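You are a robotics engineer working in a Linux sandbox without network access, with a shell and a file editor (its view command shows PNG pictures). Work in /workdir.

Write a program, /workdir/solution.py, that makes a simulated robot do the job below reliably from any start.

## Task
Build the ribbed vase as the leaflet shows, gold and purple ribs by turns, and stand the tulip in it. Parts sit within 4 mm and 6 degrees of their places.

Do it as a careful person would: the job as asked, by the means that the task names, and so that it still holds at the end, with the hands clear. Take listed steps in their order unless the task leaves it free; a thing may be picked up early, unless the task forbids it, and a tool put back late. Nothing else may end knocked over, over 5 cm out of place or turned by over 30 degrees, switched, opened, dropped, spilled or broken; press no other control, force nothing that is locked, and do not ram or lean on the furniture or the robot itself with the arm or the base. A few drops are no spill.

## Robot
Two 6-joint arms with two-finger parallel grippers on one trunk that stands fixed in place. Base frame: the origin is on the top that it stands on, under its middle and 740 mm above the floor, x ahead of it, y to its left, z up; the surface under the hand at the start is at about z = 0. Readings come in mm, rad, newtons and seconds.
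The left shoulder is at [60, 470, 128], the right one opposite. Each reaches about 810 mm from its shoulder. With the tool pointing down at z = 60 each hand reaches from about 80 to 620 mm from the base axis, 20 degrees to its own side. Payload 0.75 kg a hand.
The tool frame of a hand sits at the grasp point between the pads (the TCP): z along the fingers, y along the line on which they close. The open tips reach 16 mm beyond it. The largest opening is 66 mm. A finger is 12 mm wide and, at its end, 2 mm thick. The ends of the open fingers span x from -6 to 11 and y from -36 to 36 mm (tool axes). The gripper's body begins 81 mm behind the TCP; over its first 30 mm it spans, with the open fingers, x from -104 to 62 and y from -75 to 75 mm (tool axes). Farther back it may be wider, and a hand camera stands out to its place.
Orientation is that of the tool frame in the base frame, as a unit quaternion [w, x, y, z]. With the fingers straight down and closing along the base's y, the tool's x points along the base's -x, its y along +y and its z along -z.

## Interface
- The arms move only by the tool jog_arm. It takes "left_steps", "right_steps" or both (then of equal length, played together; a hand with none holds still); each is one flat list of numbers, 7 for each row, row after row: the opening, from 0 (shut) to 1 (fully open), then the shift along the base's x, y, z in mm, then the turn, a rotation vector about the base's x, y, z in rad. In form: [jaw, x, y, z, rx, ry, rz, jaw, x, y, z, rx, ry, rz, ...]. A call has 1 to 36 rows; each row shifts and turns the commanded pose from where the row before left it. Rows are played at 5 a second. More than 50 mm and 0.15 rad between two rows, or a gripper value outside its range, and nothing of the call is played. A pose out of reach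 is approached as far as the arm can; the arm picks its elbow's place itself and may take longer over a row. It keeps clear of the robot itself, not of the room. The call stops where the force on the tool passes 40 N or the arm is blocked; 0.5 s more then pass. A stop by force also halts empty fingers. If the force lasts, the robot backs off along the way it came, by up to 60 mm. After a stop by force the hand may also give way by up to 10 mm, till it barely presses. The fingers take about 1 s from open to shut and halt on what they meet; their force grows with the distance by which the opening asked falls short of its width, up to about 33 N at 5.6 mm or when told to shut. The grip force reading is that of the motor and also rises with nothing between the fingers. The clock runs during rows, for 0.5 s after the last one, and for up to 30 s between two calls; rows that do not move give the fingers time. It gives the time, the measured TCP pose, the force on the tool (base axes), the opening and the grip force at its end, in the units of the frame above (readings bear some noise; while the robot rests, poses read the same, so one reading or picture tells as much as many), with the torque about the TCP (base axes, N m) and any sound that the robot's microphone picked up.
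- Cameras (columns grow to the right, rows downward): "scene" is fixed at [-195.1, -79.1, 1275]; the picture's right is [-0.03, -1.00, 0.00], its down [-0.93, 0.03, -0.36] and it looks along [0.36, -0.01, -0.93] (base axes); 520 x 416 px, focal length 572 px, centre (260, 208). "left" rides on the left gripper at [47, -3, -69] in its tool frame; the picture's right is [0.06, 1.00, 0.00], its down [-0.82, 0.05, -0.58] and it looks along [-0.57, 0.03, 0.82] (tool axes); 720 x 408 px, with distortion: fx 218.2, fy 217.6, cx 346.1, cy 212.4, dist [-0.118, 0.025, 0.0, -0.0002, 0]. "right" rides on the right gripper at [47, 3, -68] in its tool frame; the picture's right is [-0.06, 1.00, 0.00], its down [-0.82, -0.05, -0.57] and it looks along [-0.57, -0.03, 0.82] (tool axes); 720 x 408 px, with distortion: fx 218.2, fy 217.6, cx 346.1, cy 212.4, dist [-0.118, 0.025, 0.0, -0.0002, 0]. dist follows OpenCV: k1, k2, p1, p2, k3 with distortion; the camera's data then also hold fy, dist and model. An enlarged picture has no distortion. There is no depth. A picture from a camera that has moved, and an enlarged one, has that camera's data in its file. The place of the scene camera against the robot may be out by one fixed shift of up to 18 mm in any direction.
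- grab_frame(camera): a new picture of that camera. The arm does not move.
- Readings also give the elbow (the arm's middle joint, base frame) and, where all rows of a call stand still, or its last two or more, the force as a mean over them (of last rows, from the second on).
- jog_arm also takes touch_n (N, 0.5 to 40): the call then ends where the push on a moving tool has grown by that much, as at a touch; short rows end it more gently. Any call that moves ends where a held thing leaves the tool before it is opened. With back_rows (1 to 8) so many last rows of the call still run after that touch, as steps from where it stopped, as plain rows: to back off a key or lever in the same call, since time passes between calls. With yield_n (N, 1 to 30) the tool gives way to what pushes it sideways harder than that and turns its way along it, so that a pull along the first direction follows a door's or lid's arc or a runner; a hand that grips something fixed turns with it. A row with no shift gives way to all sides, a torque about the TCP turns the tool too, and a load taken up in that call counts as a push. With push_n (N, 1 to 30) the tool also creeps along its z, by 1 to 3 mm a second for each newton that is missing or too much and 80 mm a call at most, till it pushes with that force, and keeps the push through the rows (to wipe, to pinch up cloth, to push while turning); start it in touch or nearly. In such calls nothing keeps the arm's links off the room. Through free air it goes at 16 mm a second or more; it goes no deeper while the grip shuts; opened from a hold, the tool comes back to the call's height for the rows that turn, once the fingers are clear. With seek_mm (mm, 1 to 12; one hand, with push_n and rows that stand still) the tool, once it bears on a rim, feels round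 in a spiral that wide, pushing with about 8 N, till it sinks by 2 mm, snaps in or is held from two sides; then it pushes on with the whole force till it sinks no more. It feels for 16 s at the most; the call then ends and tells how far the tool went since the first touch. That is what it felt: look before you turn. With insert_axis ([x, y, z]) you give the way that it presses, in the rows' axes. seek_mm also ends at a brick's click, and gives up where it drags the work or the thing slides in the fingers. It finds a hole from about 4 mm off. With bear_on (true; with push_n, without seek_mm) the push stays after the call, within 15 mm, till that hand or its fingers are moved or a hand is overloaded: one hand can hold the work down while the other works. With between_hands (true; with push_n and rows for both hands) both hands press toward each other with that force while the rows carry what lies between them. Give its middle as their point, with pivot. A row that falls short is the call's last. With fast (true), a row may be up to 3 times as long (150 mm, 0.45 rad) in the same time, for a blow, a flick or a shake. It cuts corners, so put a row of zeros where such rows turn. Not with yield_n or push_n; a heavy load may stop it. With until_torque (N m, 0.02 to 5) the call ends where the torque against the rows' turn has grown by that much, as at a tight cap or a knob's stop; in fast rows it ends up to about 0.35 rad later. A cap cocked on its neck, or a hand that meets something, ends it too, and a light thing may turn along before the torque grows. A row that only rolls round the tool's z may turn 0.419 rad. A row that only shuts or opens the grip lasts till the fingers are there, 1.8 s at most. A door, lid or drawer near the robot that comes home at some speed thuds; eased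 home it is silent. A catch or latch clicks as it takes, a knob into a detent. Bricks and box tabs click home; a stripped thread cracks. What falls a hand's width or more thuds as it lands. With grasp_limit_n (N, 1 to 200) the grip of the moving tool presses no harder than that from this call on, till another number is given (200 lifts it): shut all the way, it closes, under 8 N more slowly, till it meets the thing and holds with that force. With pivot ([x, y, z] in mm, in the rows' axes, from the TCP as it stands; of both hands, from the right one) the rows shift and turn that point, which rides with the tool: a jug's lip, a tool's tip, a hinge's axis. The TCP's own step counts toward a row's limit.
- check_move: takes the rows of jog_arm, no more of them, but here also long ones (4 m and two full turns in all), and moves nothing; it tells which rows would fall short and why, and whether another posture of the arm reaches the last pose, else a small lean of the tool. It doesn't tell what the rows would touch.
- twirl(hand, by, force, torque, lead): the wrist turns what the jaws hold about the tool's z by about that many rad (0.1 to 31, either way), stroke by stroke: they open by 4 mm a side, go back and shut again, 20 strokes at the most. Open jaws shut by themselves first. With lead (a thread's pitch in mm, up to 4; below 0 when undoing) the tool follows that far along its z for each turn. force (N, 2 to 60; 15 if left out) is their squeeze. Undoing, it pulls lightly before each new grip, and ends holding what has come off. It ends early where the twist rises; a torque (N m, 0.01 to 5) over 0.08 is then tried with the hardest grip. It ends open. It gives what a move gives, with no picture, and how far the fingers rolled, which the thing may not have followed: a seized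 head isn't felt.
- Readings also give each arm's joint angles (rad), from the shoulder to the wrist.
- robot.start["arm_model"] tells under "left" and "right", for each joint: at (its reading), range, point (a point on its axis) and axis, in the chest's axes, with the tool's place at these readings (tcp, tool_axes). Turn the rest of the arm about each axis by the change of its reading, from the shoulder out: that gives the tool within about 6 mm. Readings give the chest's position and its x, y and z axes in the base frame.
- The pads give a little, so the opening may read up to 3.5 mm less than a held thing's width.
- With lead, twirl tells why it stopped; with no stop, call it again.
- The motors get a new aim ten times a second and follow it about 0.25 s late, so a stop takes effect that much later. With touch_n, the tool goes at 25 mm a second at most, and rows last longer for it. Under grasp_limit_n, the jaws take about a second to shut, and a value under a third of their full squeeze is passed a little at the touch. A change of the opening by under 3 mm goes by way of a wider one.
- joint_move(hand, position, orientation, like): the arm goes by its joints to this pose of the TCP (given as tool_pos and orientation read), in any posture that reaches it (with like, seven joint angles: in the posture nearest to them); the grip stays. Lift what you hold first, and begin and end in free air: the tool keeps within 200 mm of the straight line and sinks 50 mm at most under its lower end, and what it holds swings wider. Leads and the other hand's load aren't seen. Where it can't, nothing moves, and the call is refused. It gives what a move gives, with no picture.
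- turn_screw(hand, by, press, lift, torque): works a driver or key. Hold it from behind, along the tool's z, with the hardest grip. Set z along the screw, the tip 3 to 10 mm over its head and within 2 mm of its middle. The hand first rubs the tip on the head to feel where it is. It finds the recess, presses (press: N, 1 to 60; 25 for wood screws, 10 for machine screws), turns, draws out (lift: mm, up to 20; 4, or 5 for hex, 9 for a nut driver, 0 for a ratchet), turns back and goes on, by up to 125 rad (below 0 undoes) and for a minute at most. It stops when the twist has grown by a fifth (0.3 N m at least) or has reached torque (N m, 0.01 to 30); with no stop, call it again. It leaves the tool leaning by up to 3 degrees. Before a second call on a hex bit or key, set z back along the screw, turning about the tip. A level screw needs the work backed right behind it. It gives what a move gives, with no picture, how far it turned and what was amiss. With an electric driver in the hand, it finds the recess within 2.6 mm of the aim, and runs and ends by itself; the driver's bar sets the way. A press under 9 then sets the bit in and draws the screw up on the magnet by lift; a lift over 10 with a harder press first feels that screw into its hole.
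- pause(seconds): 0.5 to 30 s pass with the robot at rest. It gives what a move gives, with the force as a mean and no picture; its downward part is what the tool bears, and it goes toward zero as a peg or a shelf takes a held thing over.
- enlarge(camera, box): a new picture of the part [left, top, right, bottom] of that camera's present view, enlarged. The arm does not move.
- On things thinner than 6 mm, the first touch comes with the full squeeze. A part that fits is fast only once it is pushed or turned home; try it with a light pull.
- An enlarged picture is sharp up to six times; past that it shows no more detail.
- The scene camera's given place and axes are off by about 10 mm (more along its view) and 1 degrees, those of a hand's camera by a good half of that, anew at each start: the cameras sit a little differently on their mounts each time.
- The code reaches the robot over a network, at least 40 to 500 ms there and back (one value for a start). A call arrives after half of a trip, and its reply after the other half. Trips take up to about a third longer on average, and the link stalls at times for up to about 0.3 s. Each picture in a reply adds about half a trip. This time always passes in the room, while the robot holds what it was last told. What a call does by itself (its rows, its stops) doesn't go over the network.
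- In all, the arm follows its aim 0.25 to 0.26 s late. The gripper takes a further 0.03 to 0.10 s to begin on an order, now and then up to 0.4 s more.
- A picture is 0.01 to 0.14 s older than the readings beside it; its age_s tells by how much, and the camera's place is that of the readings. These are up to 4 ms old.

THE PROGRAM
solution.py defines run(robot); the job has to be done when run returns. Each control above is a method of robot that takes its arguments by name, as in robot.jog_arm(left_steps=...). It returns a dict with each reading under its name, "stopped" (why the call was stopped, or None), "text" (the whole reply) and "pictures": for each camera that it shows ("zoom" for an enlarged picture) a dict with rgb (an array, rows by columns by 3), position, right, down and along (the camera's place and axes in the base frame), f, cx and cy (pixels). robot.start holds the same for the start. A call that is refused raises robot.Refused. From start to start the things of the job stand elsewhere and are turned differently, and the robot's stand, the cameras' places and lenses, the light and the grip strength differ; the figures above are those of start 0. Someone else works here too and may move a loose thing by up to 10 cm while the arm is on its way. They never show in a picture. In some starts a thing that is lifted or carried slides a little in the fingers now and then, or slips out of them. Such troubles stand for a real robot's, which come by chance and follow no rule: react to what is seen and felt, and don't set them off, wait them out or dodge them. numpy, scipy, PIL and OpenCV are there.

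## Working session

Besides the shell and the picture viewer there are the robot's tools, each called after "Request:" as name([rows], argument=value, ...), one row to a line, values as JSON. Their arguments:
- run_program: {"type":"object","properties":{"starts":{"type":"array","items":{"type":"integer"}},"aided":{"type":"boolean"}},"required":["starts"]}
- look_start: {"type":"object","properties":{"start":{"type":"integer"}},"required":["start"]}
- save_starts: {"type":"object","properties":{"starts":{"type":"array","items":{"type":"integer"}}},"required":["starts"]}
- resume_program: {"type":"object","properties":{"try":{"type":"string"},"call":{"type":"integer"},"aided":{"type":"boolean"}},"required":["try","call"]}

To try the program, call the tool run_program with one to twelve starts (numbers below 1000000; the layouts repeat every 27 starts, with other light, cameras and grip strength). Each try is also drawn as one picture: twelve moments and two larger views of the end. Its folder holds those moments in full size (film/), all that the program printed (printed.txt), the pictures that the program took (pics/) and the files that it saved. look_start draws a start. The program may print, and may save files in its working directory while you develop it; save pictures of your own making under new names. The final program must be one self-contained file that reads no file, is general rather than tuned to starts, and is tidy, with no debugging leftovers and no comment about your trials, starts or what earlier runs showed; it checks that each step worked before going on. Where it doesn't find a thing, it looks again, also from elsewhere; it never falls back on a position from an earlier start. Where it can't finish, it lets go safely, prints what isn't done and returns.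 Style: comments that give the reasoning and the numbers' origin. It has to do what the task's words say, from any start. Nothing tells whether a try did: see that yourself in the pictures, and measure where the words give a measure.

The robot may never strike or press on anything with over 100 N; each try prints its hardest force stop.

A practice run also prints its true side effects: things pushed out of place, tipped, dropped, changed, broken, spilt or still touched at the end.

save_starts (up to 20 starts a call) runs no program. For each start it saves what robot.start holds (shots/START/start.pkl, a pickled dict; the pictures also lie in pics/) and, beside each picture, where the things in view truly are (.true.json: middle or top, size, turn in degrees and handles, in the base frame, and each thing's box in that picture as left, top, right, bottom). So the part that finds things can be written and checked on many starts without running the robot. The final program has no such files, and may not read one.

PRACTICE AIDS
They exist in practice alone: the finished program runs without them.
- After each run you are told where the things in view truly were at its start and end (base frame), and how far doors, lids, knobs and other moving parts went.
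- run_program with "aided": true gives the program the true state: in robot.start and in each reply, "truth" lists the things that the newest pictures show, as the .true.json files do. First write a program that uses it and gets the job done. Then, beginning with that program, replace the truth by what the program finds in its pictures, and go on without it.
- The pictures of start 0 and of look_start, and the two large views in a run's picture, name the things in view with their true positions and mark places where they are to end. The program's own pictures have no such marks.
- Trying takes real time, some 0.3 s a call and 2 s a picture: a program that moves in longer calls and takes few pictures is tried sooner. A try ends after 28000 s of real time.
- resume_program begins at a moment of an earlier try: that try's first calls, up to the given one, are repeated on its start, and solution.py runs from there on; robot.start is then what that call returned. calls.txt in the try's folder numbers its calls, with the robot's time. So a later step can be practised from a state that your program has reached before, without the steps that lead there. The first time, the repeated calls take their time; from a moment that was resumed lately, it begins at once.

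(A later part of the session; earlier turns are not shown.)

```bash
cd /workdir && cat src/d_see.py
```

```text
# ------------------------------------------------------------------ seeing

def ramp(value, zero, one):
    return np.clip((value - zero) / (one - zero), 0, 1)


def likeness(view, colour):
    """How much each pixel has a part's colour, from 0 to 1.

    Colours are taken against the mat's in the same camera, which cancels its cast and brightness."""
    g = view.log_colours(0.8) - view.teal
    red, blue, light = g[..., 0] - g[..., 1], g[..., 2] - g[..., 1], g[..., 1]
    if colour == "purple":
        return ramp(red, 0.35, 0.6) * ramp(blue, 0.05, 0.3)
    if colour == "gold":
        return ramp(red, 0.3, 0.5) * ramp(blue, -0.42, -0.68) * ramp(light, 0.6, 0.3)
    if colour == "yellow":
        return ramp(red, 0.25, 0.42) * ramp(blue, -0.32, -0.58)
    if colour == "teal":
        return ramp(red, 0.33, 0.17) * ramp(light, -1.6, -1.1)
    if colour == "tulip":
        return np.maximum(ramp(red, 0.3, 0.1) * ramp(blue, -0.14, -0.32), ramp(red, 0.75, 1.0) * ramp(blue, -0.3, -0.12))
    if colour == "paper":
        return ramp(blue, -0.2, -0.06) * ramp(light, 0.2, 0.5)
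    return ramp(light, np.percentile(light, 90) - 0.1, np.percentile(light, 90) - 0.5)


def outline(shape, eye, spacing=3.0):
    """Points on a shape's outline as seen from the eye, each with the direction out of it."""
    ahead = unit(shape.centre - eye)
    across = np.linalg.svd(ahead[None])[2][1:]
    points, outward = [], []
    for piece in shape.pieces:
        flat = (piece - eye) @ across.T / np.maximum((piece - eye) @ ahead, 1)[:, None]
        ring = piece[cv2.convexHull(1000 * flat.astype(np.float32), returnPoints=False)[:, 0]]
        edges = np.roll(ring, -1, 0) - ring
        normals = unit(np.cross(edges, ring - eye))
        normals *= np.sign(((ring - piece.mean(0)) * normals).sum(1))[:, None]
        counts = np.round(np.linalg.norm(np.cross(edges, ahead), axis=1) / spacing + 0.2).astype(int)
        shares = np.hstack([(np.arange(n) + 0.5) / max(n, 1) for n in counts])
        points.append(np.repeat(ring, counts, 0) + np.repeat(edges, counts, 0) * shares[:, None])
        outward.append(np.repeat(normals, counts, 0))
    points, outward = np.vstack(points), np.vstack(outward)
    keep = ~shape.covers(eye, points + 0.8 * outward, reach=9.0)
    return points[keep], outward[keep]


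def edges_near(view, like, pose, shape, reach):
    """The visible points of an outline, and for each how far out the picture's edge lies and how clear it is."""
    points, outward = outline(shape, pose.inv()(view.pose.p))
    points, outward = pose(points), outward @ pose.R.T
    keep = view.shows(view.pixels(points), 5) & ~hidden(view.pose.p, points, view.blockers)
    keep &= (points - view.pose.p) @ view.pose.R[:, 2] > 0.35 * np.linalg.norm(points - view.pose.p, axis=1)
    points, outward = points[keep], outward[keep]
    pixel = norm(pose(shape.centre) - view.pose.p) / view.f[0]
    step = max(0.5 * pixel, reach / 30)
    width = max(2, round(max(1.5, 2 * pixel) / step))
    offsets = step * np.arange(-(n := round(reach / step) + width + 1), n + 1)
    sums = np.cumsum(sample(like, view.pixels(points[:, None] + offsets[:, None] * outward[:, None])), 1) / width
    drop = 2 * sums[:, width:-width] - sums[:, :-2 * width] - sums[:, 2 * width:]
    offsets = offsets[width:-width] + step / 2
    best = np.argmax((drop - 0.25 * (offsets / reach) ** 2)[:, 1:-1], 1) + 1
    left, top, right = (drop[np.arange(len(best)), best + k] for k in (-1, 0, 1))
    shift = np.clip(0.5 * (right - left) / np.maximum(2 * top - left - right, 1e-6), -1, 1)
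    return points, outward, offsets[best] + step * shift, ramp(top, 0.15, 0.5), pixel


def fit(views, colour, shape, guess, spread, pivot=None):
    """The pose at which a shape's outline lies on the edges of its colour, and the share of it that does.

    `spread` says how far the guess may be out, in mm along and degrees about the board's axes."""
    spread = vec(spread[:3], np.radians(spread[3:]))
    pivot = shape.centre if pivot is None else pivot
    likes = [likeness(view, colour) for view in views]
    start = Pose(guess(pivot), guess.R)
    frame, offset = start, Pose(-pivot)
    wide = min(2 * norm(spread[:3]) + norm(spread[3:]) * shape.radius, 14.0)
    for reach in np.maximum(wide * vec(1, 1, 0.7, 0.5, 0.3, 0.2, 0.1, 0), 2.0):
        found = [edges_near(view, like, frame @ offset, shape, reach) for view, like in zip(views, likes)]
        points, outward, miss, clear = (np.concatenate([f[k] for f in found]) for k in range(4))
        pixel = np.concatenate([np.full(len(f[0]), f[4]) for f in found])
        J = np.hstack([outward, np.cross(points - frame.p, outward)])
        step, drift = np.zeros(6), start.to(frame)
        for width in reach * vec(1, 0.5, 0.25):
            # Neighbouring points share their errors, so each counts as three times less sure than it is.
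            Jw = J.T * clear / (9 * (0.06 + 0.1 * pixel ** 2)) / (1 + ((miss - J @ step) / (width + 0.5 * pixel)) ** 2) ** 2
            step = np.linalg.solve(Jw @ J + np.diag(spread ** -2), Jw @ miss - drift / spread ** 2)
        frame = frame.nudged(step)
    agree = (clear > 0.5) & (abs(miss - J @ step) < 0.8 + pixel)
    return frame @ offset, agree.sum() / max(len(agree), 40)


def lying_guesses(view, kind):
    """Poses on the table at which the part's shadow from above best matches its colour, best first."""
    cell, span = 2.0, np.arange(-260.0, 261.0, 2.0)
    ground = np.stack(np.meshgrid(span, span, indexing="ij"), -1)
    ground = np.concatenate([ground + view.pose.p[:2], np.full_like(ground[..., :1], 14.0)], -1)
    uv = view.pixels(ground)
    like = sample(likeness(view, kind.colour), uv) * view.shows(uv)
    like[unit(ground - view.pose.p) @ view.pose.R[:, 2] < 0.4] = 0
    rows, cols = np.nonzero(like > 0.1)
    known = hidden(view.pose.p, ground[rows, cols], view.blockers, 2.0)
    like[rows[known], cols[known]] = 0
    half, guesses = int(kind.shape.radius / cell) + 6, []
    for lying, yaw in itertools.product(kind.lying, [0] if kind is COLLAR else range(0, 360, 6)):
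        pose = Pose(R=about(EZ, yaw)) @ lying
        pose = pose.shifted(-pose(kind.shape.centre)[:2], 0)
        mask = np.zeros((2 * half + 1, 2 * half + 1), np.float32)
        for piece in kind.face.pieces:
            cv2.fillConvexPoly(mask, cv2.convexHull(np.round(pose(piece)[:, 1::-1] / cell + half).astype(np.int32)), 1)
        rim = cv2.dilate(mask, np.ones((9, 9))) - cv2.dilate(mask, np.ones((3, 3)))
        score = cv2.filter2D(like.astype(np.float32), -1, mask / mask.sum() - rim / rim.sum(), borderType=cv2.BORDER_CONSTANT)
        spot = ground[np.unravel_index(np.argmax(score), score.shape)]
        on_mat = BOARD_BOX[0] < spot[0] < BOARD_BOX[1] and BOARD_BOX[2] < spot[1] < BOARD_BOX[3]
        guesses.append((score.max(), pose.shifted(spot[:2], BOARD_Z if on_mat else 2)))
    return [pose for score, pose in sorted(guesses, key=lambda g: -g[0])[:3] if score > 0.25]


def leaflet_pose(views):
    """Where the leaflet's lower edge runs: the line beyond the mat at which wood turns to paper."""
    xs, ys, slopes = np.arange(160.0, 260.0), np.arange(-100.0, 81.0, 6.0), np.radians(np.arange(-4.0, 4.1))
    ground = np.stack(np.broadcast_arrays(xs[:, None] - slopes[:, None, None] * ys, ys, 0.0), -1)
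    paper = np.zeros(ground.shape[:2])
    for view in views:
        uv = view.pixels(ground)
        ahead = unit(ground - view.pose.p) @ view.pose.R[:, 2] > 0.4
        paper += (sample(likeness(view, "paper"), uv) * (view.shows(uv) & ahead).all(1, keepdims=True)).mean(2)
    rise = paper[:, 6:] - paper[:, :-6]
    k, i = np.unravel_index(np.argmax(rise), rise.shape)
    # Unseen, it is taken to stand as near as it can: at the mat's edge.
    return Pose((xs[i + 3], 0, 0), turn(EZ * slopes[k])) if rise.max() > 0.5 else Pose((BOARD_BOX[1], 0, 0))
```

```bash
cd /workdir && cat src/e_job.py
```

```text
# ----------------------------------------------------------------- the job

def hand_pose(p, yaw=0.0, tilt=0.0, roll=0.0):
    """Fingers down, the camera looking toward `yaw`; tilt swings the tips that way too."""
    return Pose(p, about(EZ, yaw) @ about(EY, -tilt) @ about(EX, roll) @ DOWN)


def backed(tool, by):
    return tool @ Pose((0, 0, -by))


def best_of(candidates, penalty):
    """The (score, item) that is best after its penalty, which is only worked out where it can matter."""
    best = (-math.inf, None)
    for score, item in sorted(candidates, key=lambda c: -c[0]):
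        if score <= best[0]:
            break
        best = max(best, (score - penalty(item), item), key=lambda c: c[0])
    return best


def awkwardness(q):
    """Straight elbows and wrists, and joints near their stops, move the tool less finely."""
    return 5 * max(0, 0.7 - q[2]) + 4 * max(0, 0.7 - q[4]) + 0.4 * abs(q[3]) + 2 * max(0, abs(q[5]) - 2.6)


# How a part goes to a seat: the hand and its grasp, how far off the fingers are clear of the
# part, its spin where it is taken and where it is put, and the height from which it is let go.
Plan = namedtuple("Plan", "score arm grasp clear taken put drop seat")


class Job:
    def __init__(self, robot):
        self.link = Link(robot)
        self.arms = [Arm(self.link, "left"), Arm(self.link, "right")]
        self.foot = Pose((0, 0, FOOT_TOP))
        self.furniture = list(FIXTURES)
        self.holder, self.held, self.grip, self.width = None, None, None, 0.0
        ribs = [Part(f"{kind.colour} rib {n + 1}", kind, rack_seat(side * y))
                for kind, side in ((GOLD, 1), (PURPLE, -1)) for n, y in enumerate((135, 190, 245))]
        self.parts = ribs + [Part("tube", TUBE, HOLDER), Part("collar", COLLAR), Part("tulip", TULIP)]

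    # ---- where things are

    def other(self, arm):
        return self.arms[arm is self.arms[0]]

    def limbs(self, arm, q=None, gap=None):
        """An arm's hand, forearm and load."""
        things = limb(arm, arm.joints() if q is None else q, arm.gap() if gap is None else gap)
        return things + ([Thing(self.held.shape, things[0].pose @ self.grip)] if arm is self.holder else [])

    def scenery(self, but=None):
        return self.furniture + [p for p in self.parts if p.pose is not None and p is not but and p is not self.held]

    def clearance(self, arm):
        """How near the arm and its load come to anything, as a function of its joint angles."""
        things, neighbour = self.scenery() + FLOOR, self.limbs(self.other(arm))
        gap = max(arm.gap(), arm.jaw * MAX_GAP)
        # The other arm is given 20 mm more, as only part of it is modelled.
        return lambda q: min(min(t.gap_to(things), t.gap_to(neighbour) - 20) for t in self.limbs(arm, q, gap))

    def slot(self, angle):
        # From the gate, 18 mm farther out, a rib comes in without passing over its neighbours.
        return Seat(angle, self.foot @ Pose(SLOT_RADIUS * heading(angle), about(EZ, angle)), [15], vec(18, 0, 34))

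    def middle_seat(self, part):
        """Heights of the tube, collar and tulip over the foot's top, from the parts' own sizes."""
        z, entries = {"tube": (-16, [147, 16]), "collar": (112, [19]), "tulip": (-16, [158])}[part.name]
        return Seat(part.name, self.foot.shifted(0, 0, z), entries, (max(entries[0], 142 - z) + 16) * EZ)

    # ---- moving

    def check(self, stopped):
        """Turn a lost load or a cut-short move into a Trouble."""
        if self.held and self.holder.gap() < 0.5 * self.width:
            part, tool = self.held, self.holder.pose()
            self.holder = self.held = part.pose = part.seat = None
            part.last_seen = tool.p
            raise Trouble(f"the {part.name} slipped out of the fingers")
        if stopped:
            raise Trouble(f"a move was cut short: {stopped}")

    def go(self, arm, goal):
        q = arm.solve(goal, 0.05) if isinstance(goal, Pose) else goal
        corners = None if q is None else route(arm, q, self.clearance(arm))
        if corners is None:
            raise Trouble(f"the {arm.side} arm has no clear way")
        self.check(arm.follow(arm.sweep(corners)))

    def glide(self, arm, goal, speed, free=True):
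        self.check(arm.glide(goal, speed, free))

    def park(self, arm):
        """High beside its own stand, the hand is out of the other's way."""
        arm.jaw = 1.0
        q = arm.inverse(hand_pose((230, -arm.sign * 420, 290), arm.sign * 30))
        if arm.travel(arm.joints(), q) > 40:
            self.go(arm, q)

    # ---- looking

    def look(self, arm, thing):
        """An enlarged picture of a thing; the full one before it fixes the camera's place."""
        view = arm.look()
        uv = view.pixels(thing.pose(thing.shape.corners))
        rim = 22 * view.f[0] / norm(thing.middle() - view.pose.p)
        low = np.clip(uv.min(0) - rim, 0, view.size - 40)
        high = np.clip(uv.max(0) + rim, low + 40, view.size)
        close = arm.look(vec(low, high).astype(int).tolist())
        close.blockers, close.whole = self.blockers(thing), view
        return close

    def blockers(self, thing):
        return self.scenery(thing) + [t for arm in self.arms for t in self.limbs(arm)[:2]]

    def viewpoints(self, arm, thing, heights, dips, taken=()):
        """The best (score, joint angles) from which the arm's camera sees a thing, well apart from those taken.

        `heights` are in degrees over the thing, `dips` how far it lies toward the fingers in the picture."""
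        centre, here, eye = thing.middle(), arm.joints(), arm.mount().p
        flat = thing.shape is GOLD.shape
        candidates = []
        for yaw, height, dip, far in itertools.product(range(0, 360, 15), heights, dips, (200, 250, 320)):
            sight = heading(yaw) * math.cos(math.radians(height)) - EZ * math.sin(math.radians(height))
            if any(sight @ unit(centre - view.pose.p) > math.cos(math.radians(35)) for view in taken):
                continue
            tool = hand_pose(centre - far * sight, yaw, 55 - height - dip) @ Pose(-eye)
            q = arm.solve(tool, 0.15)
            if q is not None:
                side_on = flat * 5 * (1 - min(abs(sight @ thing.pose.R[:, 1]), 0.9))
                candidates.append((-far / 100 - arm.travel(here, q) / 400 - side_on - awkwardness(q) - abs(height - heights[0]) / 20, q))
        clearance = self.clearance(arm)
        things = self.scenery(thing) + self.limbs(self.other(arm))[:2]

        def penalty(q):
            if clearance(q) < 18:
                return math.inf
            hand = limb(arm, q, MAX_GAP)[0]
            camera = hand.pose(eye)
            points = thing.pose(outline(thing.shape, thing.pose.inv()(camera), 6.0)[0])
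            return 8 * hidden(camera, points, things + [hand]).mean()

        return best_of(candidates, penalty)

    def views_of(self, thing, arms, heights, dips, count=2):
        """Enlarged pictures of a thing from different sides, by the arm that is best placed."""
        arm, (_, q) = max(((arm, self.viewpoints(arm, thing, heights, dips)) for arm in arms), key=lambda c: c[1][0])
        views, arm.jaw = [], 1.0
        if len(arms) > 1:
            self.park(self.other(arm))
        while q is not None:
            self.go(arm, q)
            views.append(self.look(arm, thing))
            q = self.viewpoints(arm, thing, heights, dips, views)[1] if len(views) < count else None
        if not views:
            raise Trouble("no camera can be brought into view")
        return views

    def survey(self):
        """Calibrate both arms on the mat's grid, in postures that turn every joint, high over all parts."""
        views = {}
        for arm in self.arms:
            # The foot stands about this far ahead and to the right; the grid search allows for 160 mm either way.
            arm.errors[:2] = -250, 60
            views[arm] = [arm.place_view(View(self.link.state["pictures"][arm.side]), 8)]
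        for arm in self.arms:
            if not arm.fixes:
                arm.errors[:4] = self.other(arm).errors[:4]
        for x, y, z, yaw, tilt, roll in ((20, 140, 230, 0, 0, 0), (30, 200, 240, 60, -10, 0), (60, 140, 230, -40, 15, 0),
                                         (40, 150, 215, 95, 0, 0), (20, 200, 215, 10, -20, 15), (40, 180, 215, 30, 20, -15)):
            goals = {arm: arm.solve(hand_pose((x, -arm.sign * y, z), arm.sign * yaw, tilt, arm.sign * roll)) for arm in self.arms}
            self.check(self.link.follow({arm: arm.sweep([q]) for arm, q in goals.items() if q is not None}))
            for arm in self.arms:
                views[arm].append(arm.look(cells=1 if arm.fixes else 8))
        for arm in self.arms:
            if len(arm.fixes) < 3:
                raise Trouble(f"the {arm.side} camera does not find the mat")
            arm.finger_points = finger_edge_points(views[arm], arm.read_mount)
            arm.refit()
            arm.teal = np.median(np.vstack([v.log_colours(1.0)[mat_mask(v)] for v in views[arm]]), 0)
            for view in views[arm]:
                view.teal = arm.teal
        views = [view for arm in self.arms for view in views[arm] if view.fixed]
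        self.furniture += [Thing(STANDS, self.arms[1].base()), Thing(LEAFLET, leaflet_pose(views))]
        for part in self.parts[-2:]:
            self.spot(part, views)

    def spot(self, part, views):
        """Look for a part that lies loose; it gets the pose that the pictures agree with best, if any."""
        best = 0.45
        for view in sorted(views, key=lambda v: -likeness(v, part.kind.colour).sum())[:4]:
            view.blockers = self.scenery(part)
            for guess in lying_guesses(view, part.kind):
                pose, share = fit([view], part.kind.colour, part.kind.face, guess, (5, 5, 2, 4, 4, 4))
                if share > best:
                    best, part.pose = share, pose
        return best > 0.45

    def find(self, part):
        """Measure a loose part from two sides; if it is not where it was, search the table, nearest first."""
        if part.pose is not None:
            if self.measure(part):
                return
            part.last_seen, part.pose = part.middle(), None
        spots = [vec(x, y, 0) for x in (-130, 0, 130) for y in (-400, -250, -90, 90, 250)]
        for spot in sorted(spots, key=lambda s: norm((s - part.last_seen)[:2])):
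            try:
                views = self.views_of(Thing(Shape(box((-60, 60), (-60, 60), (9, 10))), Pose(spot)), self.arms, (70, 55), (-20,), 1)
            except Trouble:
                continue
            if self.spot(part, [views[0].whole]):
                if self.measure(part):
                    return
                part.pose = None
        raise Trouble(f"the {part.name} is nowhere to be seen")

    def measure(self, part):
        views = self.views_of(part, self.arms, (60, 70, 45), (-20,))
        if not self.spot(part, [views[0].whole]):
            return False
        part.pose, share = fit(views, part.kind.colour, part.kind.face, part.pose, (5, 5, 5, 8, 8, 5))
        return share > 0.45

    def find_foot(self):
        """The foot has a millimetre and two degrees of play between its stops."""
        holes = Thing(FOOT_HOLES, self.foot)
        views = self.views_of(holes, self.arms, (75, 60), (-25,), 1)
        pose, share = fit(views, "holes", FOOT_HOLES, self.foot, (1.5, 1.5, 0.1, 0.1, 0.1, 2))
        if share > 0.4:
            self.foot = pose

    def measure_grip(self):
        """The other hand looks from two sides how the part sits in the fingers."""
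        arm, kind = self.holder, self.held.kind
        arm.look()
        tool = arm.pose()
        load = Thing(kind.shape, tool @ self.grip)
        views = self.views_of(load, [self.other(arm)], (15, 30, 5), (0, 15))
        self.park(self.other(arm))
        best = (None, 0.0)
        # It can only have slid along the pads and turned between them.
        for angle in (0, 12, -12, 25, -25, 40, -40):
            guess = tool @ Pose(R=about(EY, angle)) @ self.grip
            best = max(best, fit(views, kind.colour, kind.face, guess, (4, 4, 4, 4, 4, 4), guess.inv()(tool.p)), key=lambda f: f[1])
            if best[1] > 0.7:
                break
        if best[1] < 0.35:
            raise Trouble(f"the {self.held.name} cannot be made out in the fingers")
        self.grip = tool.inv() @ best[0]

    # ---- planning

    def rate(self, arm, ways, things):
        """The best (score, choice) of some ways, each a choice, its cost and the tool's poses with the fingers' gaps."""
        candidates = []
        for choice, cost, stops in ways:
            qs = list(itertools.takewhile(lambda q: q is not None, (arm.solve(tool) for tool, _ in stops)))
            if len(qs) == len(stops) and abs(np.diff(qs, axis=0)).max() < 1.0:
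                candidates.append((-cost - max(map(awkwardness, qs)), (choice, qs, [gap for _, gap in stops])))

        def penalty(way):
            _, qs, gaps = way
            room = 7.0
            for q, gap in zip(qs + [(a + b) / 2 for a, b in zip(qs, qs[1:])], gaps + gaps[1:]):
                hand, fore = limb(arm, q, gap)
                # Fingertips may go nearer to the table than to things that they could push.
                room = min(room, hand.gap_to(things), 4 * hand.gap_to(FLOOR), fore.gap_to(things + FLOOR) - 8)
                if room < 2:
                    return math.inf
            return 1.5 * (7 - room)

        score, way = best_of(candidates, penalty)
        return score, way and way[0]

    def rate_taking(self, arm, part, pose, seat, grasp, clear):
        lift = pose.R[:, 2] * seat.gate[2] if seat else 40 * EZ
        ways = []
        for spin in part.kind.spins:
            tool = pose @ spin @ grasp.tool
            if tool.R[2, 2] < -0.2:
                ways.append((spin, (not seat) * 5 * (1 + tool.R[2, 2]),
                             [(backed(tool, clear), grasp.opening), (tool, grasp.opening), (tool.shifted(lift), grasp.width)]))
        return self.rate(arm, ways, self.scenery(part))

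    def rate_putting(self, arm, part, seat, tool, grasp, clear):
        """`tool` is the tool's pose in the part's frame."""
        ways = []
        for spin, drop in itertools.product(part.kind.spins, part.kind.drops):
            home = seat.pose @ spin @ tool
            end = home.shifted(drop * EZ)
            ways.append(((spin, drop), drop / 8, [(home.shifted(seat.pose.R @ seat.gate), grasp.width), (home.shifted(0, 0, seat.gate[2] - 6), grasp.width),
                                                  (end, grasp.release), (backed(end, clear), grasp.release)]))
        return self.rate(arm, ways, self.scenery(part))

    def plan(self, part, pose, source, seat):
        """The best way to bring a part from a pose (in the source seat, if any) to a seat; or None."""
        best = None
        for grasp in sorted(part.kind.grasps, key=lambda g: g.cost):
            if best and -grasp.cost <= best.score:
                break
            clear = clear_of(part.shape, grasp)
            for arm in self.arms if clear else ():
                taking, taken = self.rate_taking(arm, part, pose, source, grasp, clear)
                if taken is None or (best and taking - grasp.cost <= best.score):
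                    continue
                putting, put = self.rate_putting(arm, part, seat, grasp.tool, grasp, clear)
                if put and (not best or taking + putting - grasp.cost > best.score):
                    best = Plan(taking + putting - grasp.cost, arm, grasp, clear, taken, *put, seat)
        return best

    def choose(self, part, seat):
        """Straight to the seat; or, if no one grasp does that well, first to a free slot where it can be taken anew."""
        best = self.plan(part, part.pose, part.seat, seat)
        score = best.score if best else -math.inf
        if score < -9 and part.shape is GOLD.shape:
            rests = [self.slot(a) for a in (90, 150, 210, 330, 270, 30)] + [rack_seat(s * y) for s in (1, -1) for y in (135, 190, 245)]
            used = [p.seat.name for p in self.parts if p.seat] + [seat.name]
            for rest in (r for r in rests if r.name not in used):
                first = self.plan(part, part.pose, part.seat, rest)
                second = first and first.score - 3 > score and self.plan(part, rest.pose, rest, seat)
                if second and min(first.score, second.score) - 3 > score:
                    best, score = first, min(first.score, second.score) - 3
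                if score > -9:
                    break
        if not best:
            raise Trouble(f"no grasp brings the {part.name} to its place")
        return best

    # ---- handling

    def take(self, part, plan):
        arm, grasp, kind = plan.arm, plan.grasp, part.kind
        self.park(self.other(arm))
        arm.jaw = grasp.opening / MAX_GAP
        self.go(arm, backed(part.pose @ plan.taken @ grasp.tool, plan.clear))
        view = self.look(arm, part)
        if kind is not TUBE:
            spread, pivot = ((0.4, 0.4, 0.4, 3, 1, 1), 0 * EZ) if part.seat else ((2, 2, 0.7, 1, 1, 1.5), None)
            pose, share = fit([view], kind.colour, kind.face, part.pose, spread, pivot)
            if share < 0.35:
                part.seat = None
                raise Trouble(f"the {part.name} is not where it was")
            part.pose = pose
        tool = part.pose @ plan.taken @ grasp.tool
        self.glide(arm, backed(tool, plan.clear - 8), 5)
        self.glide(arm, backed(tool, 14), 8)
        self.glide(arm, backed(tool, 5), 4)
        self.glide(arm, tool, 3, bool(part.seat))
        if part.seat:
            arm.settle(tool, within=0.8, tries=2)
        missing = norm(arm.pose().p - tool.p)
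        if missing < 5:
            arm.set_jaw(0)
        if missing >= 5 or abs(arm.gap() - grasp.width + 0.5) > 2.5 + 0.03 * grasp.width:
            gap = arm.gap()
            arm.set_jaw(grasp.opening)
            self.glide(arm, backed(tool, plan.clear), 8, False)
            part.seat = None
            raise Trouble(f"the fingers missed the {part.name} (gap {gap:.1f} mm)")
        tool = arm.pose()
        self.holder, self.held, self.width = arm, part, grasp.width
        self.grip = tool.inv() @ part.pose @ plan.taken
        lift, part.seat = part.pose.R[:, 2] * part.seat.gate[2] if part.seat else 40 * EZ, None
        self.glide(arm, tool.shifted(lift / 2), 3, False)
        self.glide(arm, tool.shifted(lift), 6, False)

    def show(self, plan):
        """Hold the part where the other hand can see it: over the vase, or a rib face on, up in the clear."""
        arm, seat = self.holder, plan.seat
        gate = seat.pose.shifted(seat.pose.R @ seat.gate) @ plan.put @ self.grip.inv()
        if self.held.shape is not GOLD.shape:
            return self.go(arm, gate)
        clearance, candidates = self.clearance(arm), []
        for x, y, z, yaw in itertools.product((-40, 30), (110, 170, 230), (190, 150, 110), (0, 30, 150, 180, 210, 330)):
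            q = arm.solve(Pose((x, -arm.sign * y, z), about(EZ, yaw)) @ self.grip.inv())
            if q is not None:
                way = arm.travel(arm.joints(), q) / 300
                candidates.append((z / 40 - y / 100 - way - awkwardness(q) - (yaw % 180 > 0), q))
        q = best_of(candidates, lambda q: 0 if clearance(q) > 18 else math.inf)[1]
        if q is None:
            raise Trouble("there is no room to hold the rib up")
        self.go(arm, q)

    def lower(self, plan, offsets):
        """Lower the held part into its seat; True once it is down. After a miss it is back at the gate."""
        arm, seat = self.holder, plan.seat
        home, tip = seat.pose @ plan.put @ self.grip.inv(), self.grip(self.held.kind.tip)
        gate = home.shifted(seat.pose.R @ seat.gate)

        def where():
            return arm.pose()(tip) - home(tip)

        self.go(arm, gate)
        self.glide(arm, home.shifted(0, 0, seat.gate[2] - 6), 6)
        arm.look()
        for entry in seat.entries:
            for height in np.arange(where()[2] - 20, entry + 12, -20):
                self.glide(arm, home.shifted(0, 0, height), 5)
            for offset in offsets:
                aside = seat.pose.R @ vec(offset, 0)
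                if where()[2] > entry + 10:
                    self.glide(arm, home.shifted(aside + (entry + 7) * EZ), 4)
                arm.settle(home.shifted(aside + (entry + 3.5) * EZ), tip, 0.6)
                # The arm gives by 1 mm for 2 N, so a miss pushes with 12 N at most.
                for depth in (3, 6):
                    self.glide(arm, home.shifted(aside + (entry - depth) * EZ), 2, False)
                    if where()[2] < entry - 2.2:
                        break
                if where()[2] < entry - 2.2:
                    break
                self.glide(arm, home.shifted(aside + (entry + 4) * EZ), 3, False)
            else:
                break
        else:
            # Inside, the seat guides the part and the hand goes with it.
            for _ in range(60):
                now = where()
                if now[2] < plan.drop + 0.5 and plan.drop:
                    return True
                step = 25 if now[2] > 60 else 6
                self.glide(arm, home.shifted(now[:2], max(now[2] - step, plan.drop - 1 if plan.drop else -4)), step / 4, False)
                if now[2] - where()[2] < 0.7:
                    break
            if where()[2] < max(plan.drop + 2, 2.0):
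                return True
        self.glide(arm, home.shifted(where()[:2], seat.gate[2] - 6), 4, False)
        self.glide(arm, gate, 6)
        return False

    def let_go(self, plan):
        arm, part = self.holder, self.held
        # With the push taken off first, the hand does not jump as the fingers open.
        self.glide(arm, arm.pose(), 4, False)
        self.holder = self.held = None
        part.pose, part.seat = plan.seat.pose, plan.seat
        arm.set_jaw(plan.grasp.release)
        tool = arm.pose()
        self.glide(arm, backed(tool, 20), 4)
        self.glide(arm, backed(tool, plan.clear), 8)

    def place(self, plan):
        for spread in (0, 1.2, 1.8, 2.5):
            self.show(plan)
            self.measure_grip()
            ring = [spread * heading(a)[:2] for a in (90, 270, 0, 180)] if spread else [vec(0, 0)]
            if self.lower(plan, [vec(0, 0)] + ring):
                return self.let_go(plan)
            print(f"the {self.held.name} did not go in")
        raise Trouble(f"the {self.held.name} does not go in")

    def put(self, part, seat):
        for _ in range(6):
            try:
                if not part.seat:
                    self.find(part)
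                plan = self.choose(part, seat)
                self.take(part, plan)
                self.place(plan)
                if part.seat.name == seat.name:
                    return
            except Trouble as trouble:
                print(trouble)
                if self.held:
                    raise
        raise Trouble(f"the {part.name} is not in its place")

    def build(self):
        self.survey()
        self.find_foot()
        # The leaflet: gold ribs, then purple ones between them, the tube, the collar, the tulip.
        for part, angle in zip(self.parts, (270, 30, 150, 90, 330, 210)):
            self.put(part, self.slot(angle))
        for part in self.parts[6:]:
            self.put(part, self.middle_seat(part))
        for arm in self.arms:
            self.park(arm)


def clear_of(shape, grasp):
    """How far back from a grasp the fingers are clear of the part; None if the part does not fit the hand there."""
    part = [Thing(shape)]
    if Thing(hand_shape(round(grasp.width) + 4), grasp.tool).gap_to(part) < 1:
        return None
    return next(by for by in range(45, 200, 10) if Thing(hand_shape(0), backed(grasp.tool, by)).gap_to(part) > 8)


def run(robot):
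    job = Job(robot)
    try:
        job.build()
    except Trouble as trouble:
        print("not done:", trouble)
```

```bash
cd /workdir && cat dev/fake.py dev/tail.py dev/build.sh dev/env.py dev/layouts.py dev/replay.py; python3 dev/layouts.py; ls shots/0 shots/0/pics; cat shots/0/pics/*scene*.true.json | head -80
```

```text
# kinematic stand-in: checks plans and routes on all layouts
exec(open('/workdir/dev/env.py').read())
from layouts import layout
def make(s):
    rb=Rb(); rb.start=pickle.load(open(f'/workdir/shots/{s}/start.pkl','rb'))
    T=layout(s)
    if s+27<40:
        for k,v in layout(s+27).items(): T.setdefault(k,v)
    F=vec(T['teal vase tube']['centre'])-[100,150,87]; job=Job(rb)
    for a in job.arms:
        a.errors[:2]=-F[:2]; a.q=a.joints(); a.g=66.
        a.joints=lambda read=None,a=a:a.q; a.gap=lambda a=a:a.g
    lf=T.get('vase leaflet',{'centre':F+[295,0,0],'yaw':-90})
    job.furniture+=[Thing(STANDS,job.arms[1].base()),Thing(LEAFLET,Pose((lf['centre'][0]-F[0]-93,0,0),about(EZ,lf['yaw']+90)))]
    c,t=T['gold vase collar'],T['red glitter tulip']
    p=vec(c['centre'])-F; out=unit(vec(p[0]<-100 and -1 or p[0]>145,-(p[1]<-300),0)+1e-9)
    R=turn(np.cross(EZ,out)*math.radians(c['tilt'])); job.parts[7].pose=Pose(p-R@[0,0,6.5],R)
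    R=about(EZ,t['yaw'])@about(EX,t['tilt']); job.parts[8].pose=Pose(vec(t['centre'])-F-R@[0,0,111],R)
    return job,F
def go(job,arm,goal):
    q=arm.solve(goal,0.05) if isinstance(goal,Pose) else goal
    t=time.time(); c=None if q is None else route(arm,q,job.clearance(arm))
    if c is None: raise Trouble('no way '+sys._getframe(1).f_code.co_name)
    job.stat.append((len(c),time.time()-t)); arm.q=q; arm.g=arm.jaw*66 if arm is not job.holder else job.width
def play(job,part,seat,out):
    for k in range(3):
        t=time.time(); p=job.choose(part,seat); a=p.arm; g=p.grasp
        tilt=round(math.degrees(math.acos(-g.tool.R[2,2]))*np.sign(g.tool.R[0,2]+1e-9))
        out.append(f'{a.side[0]}>{p.seat.name}({p.score:.0f} h{g.tool.p[2]:.0f} t{tilt}{" d%d"%p.drop if p.drop else ""})')
        job.tp+=time.time()-t
        job.park(job.other(a)); a.jaw=g.opening/66; tool=part.pose@p.taken@g.tool
        job.go(a,backed(tool,p.clear)); a.q=a.solve(tool.shifted(0,0,part.seat.gate[2] if part.seat else 40))
        job.holder,job.held,job.grip,job.width=a,part,g.tool.inv(),g.width; a.g=g.width; a.jaw=0
        job.show(p); o=job.other(a); load=Thing(part.shape,a.pose()@job.grip); vs=[]
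        for i in range(2):
            sc,q=job.viewpoints(o,load,(15,30,5),(0,15),vs)
            if q is None: out.append('NOVIEW'); break
            if sc<-10: out.append('v%.0f'%sc)
            job.go(o,q); v=Rb(); v.pose=o.pose()@o.mount(); vs.append(v)
        job.park(o); home=p.seat.pose@p.put@g.tool
        job.go(a,home.shifted(p.seat.pose.R@p.seat.gate))
        job.holder=job.held=None; part.pose,part.seat=p.seat.pose,p.seat
        a.q=a.solve(backed(home.shifted(0,0,p.drop),p.clear)); a.g=g.release; a.jaw=a.g/66
        if p.seat.name==seat.name: return
if __name__=='__main__':
  Job.go=go
  for s in map(int,sys.argv[1:]):
    job,F=make(s); job.stat=[]; job.tp=0; out=[]; t=time.time()
    try:
        for part,angle in zip(job.parts,(270,30,150,90,330,210)): play(job,part,job.slot(angle),out)
        for part in job.parts[6:]: play(job,part,job.middle_seat(part),out)
        for a in job.arms: job.park(a)
    except Trouble as e: out.append(str(e))
    print(s,F[:2],' '.join(out),'| legs',max(c for c,_ in job.stat),'t route %.0f plan %.0f all %.0f'%(sum(c for _,c in job.stat),job.tp,time.time()-t),flush=True)


# ======================= development only
import pickle as _pickle
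np.set_printoptions(precision=1, suppress=True, linewidth=200)
class _Rec:
    def __init__(s, robot):
        s._r = robot; s.start = robot.start; s.Refused = robot.Refused; s.log = []; s.add('start', {}, robot.start)
    def add(s, n, k, r):
        s.log.append((n, k, {**r, 'pictures': {c: {a: b for a, b in p.items() if a != 'rgb'} for c, p in r['pictures'].items()}}))
    def __getattr__(s, name):
        def f(**k):
            r = getattr(s._r, name)(**k); s.add(name, k, r); return r
        return f
_run = run
def run(robot):
    if type(robot).__name__ == 'Replay': return _run(robot)
    rec = _Rec(robot)
    try: _run(rec)
    finally: _pickle.dump(rec.log, open('log.pkl', 'wb'))
#!/bin/bash
# usage: dev/build.sh [extra files...]   (always appends the logging tail)
cd /workdir; cat src/[a-e]_*.py "$@" dev/tail.py > solution.py; python3 -m py_compile solution.py && wc -l solution.py
import sys,glob; sys.path.insert(0,'/workdir/dev')
exec(''.join(open(f).read() for f in sorted(glob.glob('/workdir/src/[a-e]_*.py'))))
from replay import *; from mont import mont
import time,pickle
np.set_printoptions(precision=1,suppress=True,linewidth=220)
class Rb: pass
def calib(run, upto=None):
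    """replays the looks of a log through the calibration; gives arms and {call index: view}"""
    L=load(run); rb=Rb(); rb.start=L[0][2]; link=Link(rb)
    A={h:Arm(link,h) for h in ('left','right')}; V={}; O={h:[] for h in A}
    for h,a in A.items(): a.errors[:2]=[-250,60]; O[h].append(a.place_view(View(rb.start['pictures'][h]),8))
    for i,(n,k,r) in enumerate(L):
        if i==0: continue
        if upto and i>upto: break
        link.state.update(r)
        if n in('grab_frame','enlarge') and k['camera']!='scene':
            h=k['camera']; a=A[h]; v=a.place_view(View(r['pictures'][h if n=='grab_frame' else 'zoom']),1 if len(O[h])<7 else 0)
            v.side=h; v.q={s:b.joints() for s,b in A.items()}; v.gap={s:b.gap() for s,b in A.items()}; v.zoom=n=='enlarge'; v.truth=r.get('truth'); V[i]=v
            if len(O[h])<7:
                O[h].append(v)
                if len(O[h])==7: a.finger_points=finger_edge_points(O[h],a.read_mount); a.refit()
    return L,A,V
def plane(v,frame,x0,x1,y0,y1,s):
    X,Y=np.meshgrid(np.arange(x0,x1,1/s),np.arange(y0,y1,1/s))
    uv=v.pixels(frame(np.stack([X,Y,0*X],-1))).astype(np.float32)
    return cv2.remap(np.ascontiguousarray(v.rgb[...,::-1]),uv[...,0],uv[...,1],cv2.INTER_CUBIC)
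import json,glob
def layout(s):
    T={}
    for f in glob.glob(f'/workdir/shots/{s}/pics/*.true.json'):
        for t in json.load(open(f))['things']:
            if 'rib' not in t['name']: T[t['name']]=t
    return T
if __name__=='__main__':
  for s in range(27):
    T=layout(s)
    if s+27<40:
        for k,v in layout(s+27).items(): T.setdefault(k,v)
    foot=[T['teal vase tube']['centre'][0]-100,T['teal vase tube']['centre'][1]-150]
    def rel(n):
        t=T.get(n)
        if not t: return [None]*2
        return [round(t['centre'][0]-foot[0]),round(t['centre'][1]-foot[1]),round(t['centre'][2])],t['yaw'],t['tilt']
    print(s,foot[:2],'collar',rel('gold vase collar'),'tulip',rel('red glitter tulip'),'leaf',rel('vase leaflet')[:2])
import pickle, cv2, glob, numpy as np
def load(run):
    path=sorted(glob.glob(f'/workdir/runs/{run}*/log.pkl'))[-1]
    L=pickle.load(open(path,'rb'))
    files={}
    for f in sorted(glob.glob(path[:-7]+'pics/*.png'),key=lambda f:int(f.split('/')[-1].split('_')[0])): files.setdefault(f.split('_')[-1][:-4],[]).append(f)
    for n,k,r in L:
        for c,p in r['pictures'].items():
            if 'rgb' not in p: p['file']=files[c].pop(0); p['rgb']=cv2.imread(p['file'])[...,::-1].copy()
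    return L
class End(BaseException): pass
class Replay:
    replay=True
    class Refused(Exception): pass
    def __init__(s,run): s.L=load(run); s.start=s.L[0][2]; s.i=0
    def __getattr__(s,name):
        def f(**k):
            s.i+=1
            if s.i>=len(s.L) or s.L[s.i][0]!=name: raise End(f'{s.i} {name}')
            return s.L[s.i][2]
        return f
0 [265.0, -100.0] collar ([-1, -307, 15], -161.0, 0) tulip ([103, -34, 18], -50.0, 86) leaf ([295, 0, 133], -90.0)
1 [315.0, -50.0] collar ([116, -259, 15], 87.0, 0) tulip ([63, -164, 19], -179.0, 86) leaf ([279, 83, 133], -91.0)
2 [215.0, -50.0] collar ([-119, -254, 14], -170.0, 15) tulip ([143, -121, 19], -9.0, 86) leaf ([295, 0, 133], -90.0)
3 [215.0, 0.0] collar ([120, 75, 15], 8.0, 0) tulip ([123, -101, 19], 179.0, 86) leaf [None, None]
4 [265.0, -100.0] collar ([-32, -341, 11], -82.0, 9) tulip ([113, -40, 18], -39.0, 86) leaf ([299, 11, 133], -91.0)
5 [215.0, -100.0] collar ([93, -306, 15], 153.0, 0) tulip ([154, -34, 15], 16.0, 89) leaf ([295, 0, 133], -90.0)
6 [265.0, -100.0] collar ([111, -302, 15], 38.0, 0) tulip ([103, -75, 16], 118.0, 88) leaf ([295, 0, 133], -90.0)
7 [265.0, -100.0] collar ([142, -281, 15], 152.0, 0) tulip ([63, -121, 19], 147.0, 86) leaf ([286, -10, 133], -88.0)
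8 [215.0, -50.0] collar ([77, -307, 15], -92.0, 0) tulip ([146, -68, 15], -157.0, 89) leaf ([291, -4, 133], -89.0)
9 [215.0, -100.0] collar ([126, -247, 15], 126.0, 0) tulip ([160, -108, 15], 165.0, 89) leaf ([295, 0, 133], -90.0)
10 [265.0, -100.0] collar ([52, -300, 15], 23.0, 0) tulip ([123, -29, 19], 26.0, 86) leaf ([295, 0, 133], -90.0)
11 [215.0, -50.0] collar ([134, -223, 15], -172.0, 0) tulip ([152, -73, 15], -158.0, 89) leaf ([295, 0, 133], -90.0)
12 [265.0, -100.0] collar ([150, -311, 13], -129.0, 14) tulip ([106, -40, 19], -32.0, 86) leaf ([295, 0, 133], -90.0)
13 [215.0, -50.0] collar ([156, -281, 15], -15.0, 0) tulip ([147, -161, 16], -15.0, 84) leaf ([295, 0, 133], -90.0)
14 [265.0, -100.0] collar ([83, -309, 15], -89.0, 0) tulip ([54, -110, 28], 121.0, 92) leaf ([288, -35, 133], -89.0)
15 [215.0, -50.0] collar ([5, -339, 11], -57.0, 10) tulip ([151, -148, 15], 23.0, 89) leaf ([295, 0, 133], -90.0)
16 [215.0, -100.0] collar ([11, -372, 7], -140.0, 0) tulip ([118, -58, 18], -43.0, 85) leaf ([302, 16, 133], -90.0)
17 [265.0, -100.0] collar ([-56, -329, 13], 95.0, 12) tulip ([142, -30, 19], 7.0, 86) leaf ([290, 19, 133], -89.0)
18 [315.0, -50.0] collar ([-56, -306, 15], 153.0, 0) tulip ([63, -121, 19], -36.0, 86) leaf ([281, -116, 133], -91.0)
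19 [265.0, -100.0] collar ([-125, -147, 13], -118.0, 12) tulip ([108, -39, 18], -53.0, 85) leaf ([295, 0, 133], -90.0)
20 [265.0, -100.0] collar ([86, -292, 15], 70.0, 0) tulip ([135, -102, 19], -174.0, 86) leaf ([295, 0, 133], -90.0)
21 [215.0, -100.0] collar ([38, -126, 15], 176.0, 0) tulip ([155, -73, 19], -176.0, 86) leaf ([295, 0, 133], -90.0)
22 [265.0, -100.0] collar ([-20, -299, 15], -6.0, 0) tulip ([157, -46, 19], -179.0, 86) leaf ([294, 10, 133], -92.0)
23 [215.0, -50.0] collar ([75, -253, 15], -61.0, 0) tulip ([124, -109, 19], 0.0, 86) leaf ([290, 8, 133], -88.0)
24 [215.0, -50.0] collar ([62, -331, 12], -98.0, 12) tulip ([127, -50, 15], 38.0, 89) leaf ([295, 0, 133], -90.0)
25 [215.0, -50.0] collar ([57, -206, 15], 16.0, 0) tulip ([182, -104, 11], 179.0, 86) leaf ([299, 1, 133], -91.0)
26 [265.0, -100.0] collar ([170, -302, 12], 49.0, 12) tulip ([113, -85, 18], -49.0, 85) leaf ([295, 0, 133], -90.0)
shots/0:
pics
start.pkl

shots/0/pics:
000_left.json
000_left.png
000_left.true.json
000_right.json
000_right.png
000_right.true.json
000_scene.json
000_scene.png
000_scene.true.json
{"time_s": 0.0, "things": [{"name": "gold vase rib", "centre": [230.0, 35.0, 84.0], "size": [55.0, 7.0, 146.0], "yaw": -180.0, "tilt": 0, "foot_top_z": [11.0, 157.0], "box": [191, 189, 200, 227]}, {"name": "purple vase rib", "centre": [230.0, -235.0, 84.0], "size": [55.0, 7.0, 146.0], "yaw": -180.0, "tilt": 0, "foot_top_z": [11.0, 157.0], "box": [315, 185, 323, 223]}, {"name": "gold vase rib", "centre": [240.0, 90.0, 84.0], "size": [55.0, 7.0, 146.0], "yaw": 0.0, "tilt": 0, "foot_top_z": [11.0, 157.0], "box": [164, 196, 176, 228]}, {"name": "purple vase rib", "centre": [240.0, -290.0, 84.0], "size": [55.0, 7.0, 146.0], "yaw": 0.0, "tilt": 0, "foot_top_z": [11.0, 157.0], "box": [339, 191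, 350, 223]}, {"name": "gold vase rib", "centre": [230.0, 145.0, 84.0], "size": [55.0, 7.0, 146.0], "yaw": -180.0, "tilt": 0, "foot_top_z": [11.0, 157.0], "box": [139, 190, 152, 228]}, {"name": "purple vase rib", "centre": [230.0, -345.0, 84.0], "size": [55.0, 7.0, 146.0], "yaw": -180.0, "tilt": 0, "foot_top_z": [11.0, 157.0], "box": [362, 183, 375, 222]}, {"name": "teal vase tube", "centre": [365.0, 50.0, 87.0], "size": [24.0, 24.0, 158.0], "yaw": -90.0, "tilt": 0, "foot_top_z": [8.0, 166.0], "box": [180, 135, 198, 169]}, {"name": "gold vase collar", "centre": [264.0, -407.0, 15.0], "size": [59.0, 59.0, 13.0], "yaw": -161.0, "tilt": 0, "foot_top_z": [8.0, 21.0], "box": [375, 190, 400, 215]}, {"name": "red glitter tulip", "centre": [368.0, -134.0, 18.0], "size": [34.0, 34.0, 222.0], "yaw": -50.0, "tilt": 86, "foot_top_z": [-7.0, 44.0], "box": [239, 134, 305, 198]}, {"name": "marble vase foot", "centre": [265.0, -100.0, 19.0], "size": [128.0, 128.0, 22.0], "yaw": -90.0, "tilt": 0, "foot_top_z": [8.0, 30.0], "box": [230, 178, 285, 233]}, {"name": "teal project board", "centre": [290.0, -100.0, 22.0], "size": [640.0, 280.0, 43.0], "yaw": -90.0, "tilt": 0, "foot_top_z": [0.0, 43.0], "box": [118, 140, 399, 259]}, {"name": "vase leaflet", "centre": [560.0, -100.0, 133.0], "size": [420.0, 193.0, 265.0], "yaw": -90.0, "tilt": 0, "foot_top_z": [0.0, 265.0], "box": [153, 9, 350, 134]}]}
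```

View /workdir/start0/pics/000_scene.png

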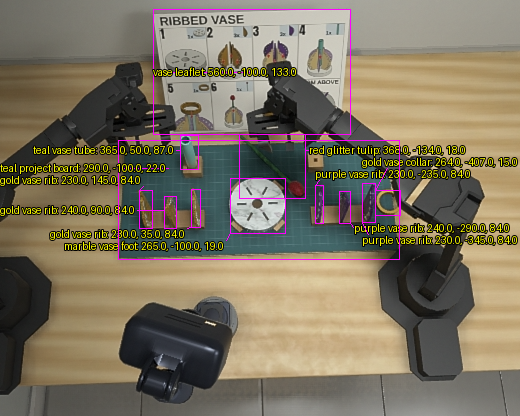

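```bash
cd /workdir && sed -i 's/-(p\[1\]<-300)/-int(p[1]<-300)/; s/p\[0\]<-100 and -1 or p\[0\]>145/-1 if p[0]<-100 else int(p[0]>145)/' dev/fake.py && (OMP_NUM_THREADS=1 timeout 550 python3 dev/fake.py 0 1 3 > /tmp/f1.txt 2>&1 & OMP_NUM_THREADS=1 timeout 550 python3 dev/fake.py 2 5 14 > /tmp/f2.txt 2>&1; wait; cat /tmp/f1.txt /tmp/f2.txt)
```

```text
0 [ 265. -100.] r>270(-1 h60 t0) NOVIEW l>90(-1 h60 t-30) r>30(-0 h60 t0) NOVIEW l>150(-1 h60 t-15) r>90(-5 h80 t-15) NOVIEW r>330(-2 h60 t-30) r>210(-2 h60 t-30) NOVIEW r>tube(-9 h150 t-60 d8) r>collar(-1 h18 t0) no grasp brings the tulip to its place | legs 3 t route 72 plan 29 all 115
1 [315. -50.] l>270(-5 h90 t30) l>90(-2 h60 t-30) r>30(-1 h60 t0) l>150(-1 h60 t-15) r>rack 135(-3 h60 t-45) l>90(-2 h60 t-30) r>330(-2 h60 t-30) r>210(-2 h60 t-30) r>tube(-9 h150 t-60 d8) r>collar(-1 h18 t0) no grasp brings the tulip to its place | legs 3 t route 66 plan 33 all 110
3 [215.   0.] l>270(-1 h60 t15) l>30(-0 h60 t0) l>150(-0 h60 t0) r>210(-2 h60 t-30) l>90(-5 h90 t-15) NOVIEW r>330(-2 h60 t-30) r>210(-2 h60 t-30) l>tube(-9 h150 t-60 d8) l>collar(-1 h18 t0) r>tulip(-5 h164 t-90 d12) | legs 4 t route 71 plan 32 all 115
2 [215. -50.] l>270(-1 h60 t15) l>30(-1 h60 t0) l>150(-0 h60 t0) r>90(-6 h80 t-15) NOVIEW r>330(-2 h60 t-30) r>210(-2 h60 t-30) NOVIEW l>tube(-9 h150 t-60 d8) r>collar(-2 h18 t-20) no grasp brings the tulip to its place | legs 3 t route 75 plan 30 all 118
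5 [ 215. -100.] r>270(-0 h60 t0) l>90(-1 h60 t-30) r>30(-0 h60 t0) l>150(-1 h60 t-15) r>90(-5 h90 t-15) NOVIEW r>330(-2 h60 t-30) r>210(-2 h60 t-30) NOVIEW r>tube(-9 h150 t-60 d8) r>collar(-1 h18 t0) r>tulip(-6 h164 t-90 d12) NOVIEW | legs 3 t route 62 plan 30 all 100
14 [ 265. -100.] r>270(-1 h60 t0) NOVIEW l>90(-1 h60 t-30) r>30(-0 h60 t0) NOVIEW l>150(-1 h60 t-15) r>90(-5 h80 t-15) NOVIEW r>330(-2 h60 t-30) r>210(-2 h60 t-30) NOVIEW r>tube(-9 h150 t-60 d8) r>collar(-1 h18 t0) r>tulip(-5 h166 t-70 d20) | legs 4 t route 65 plan 28 all 102
```

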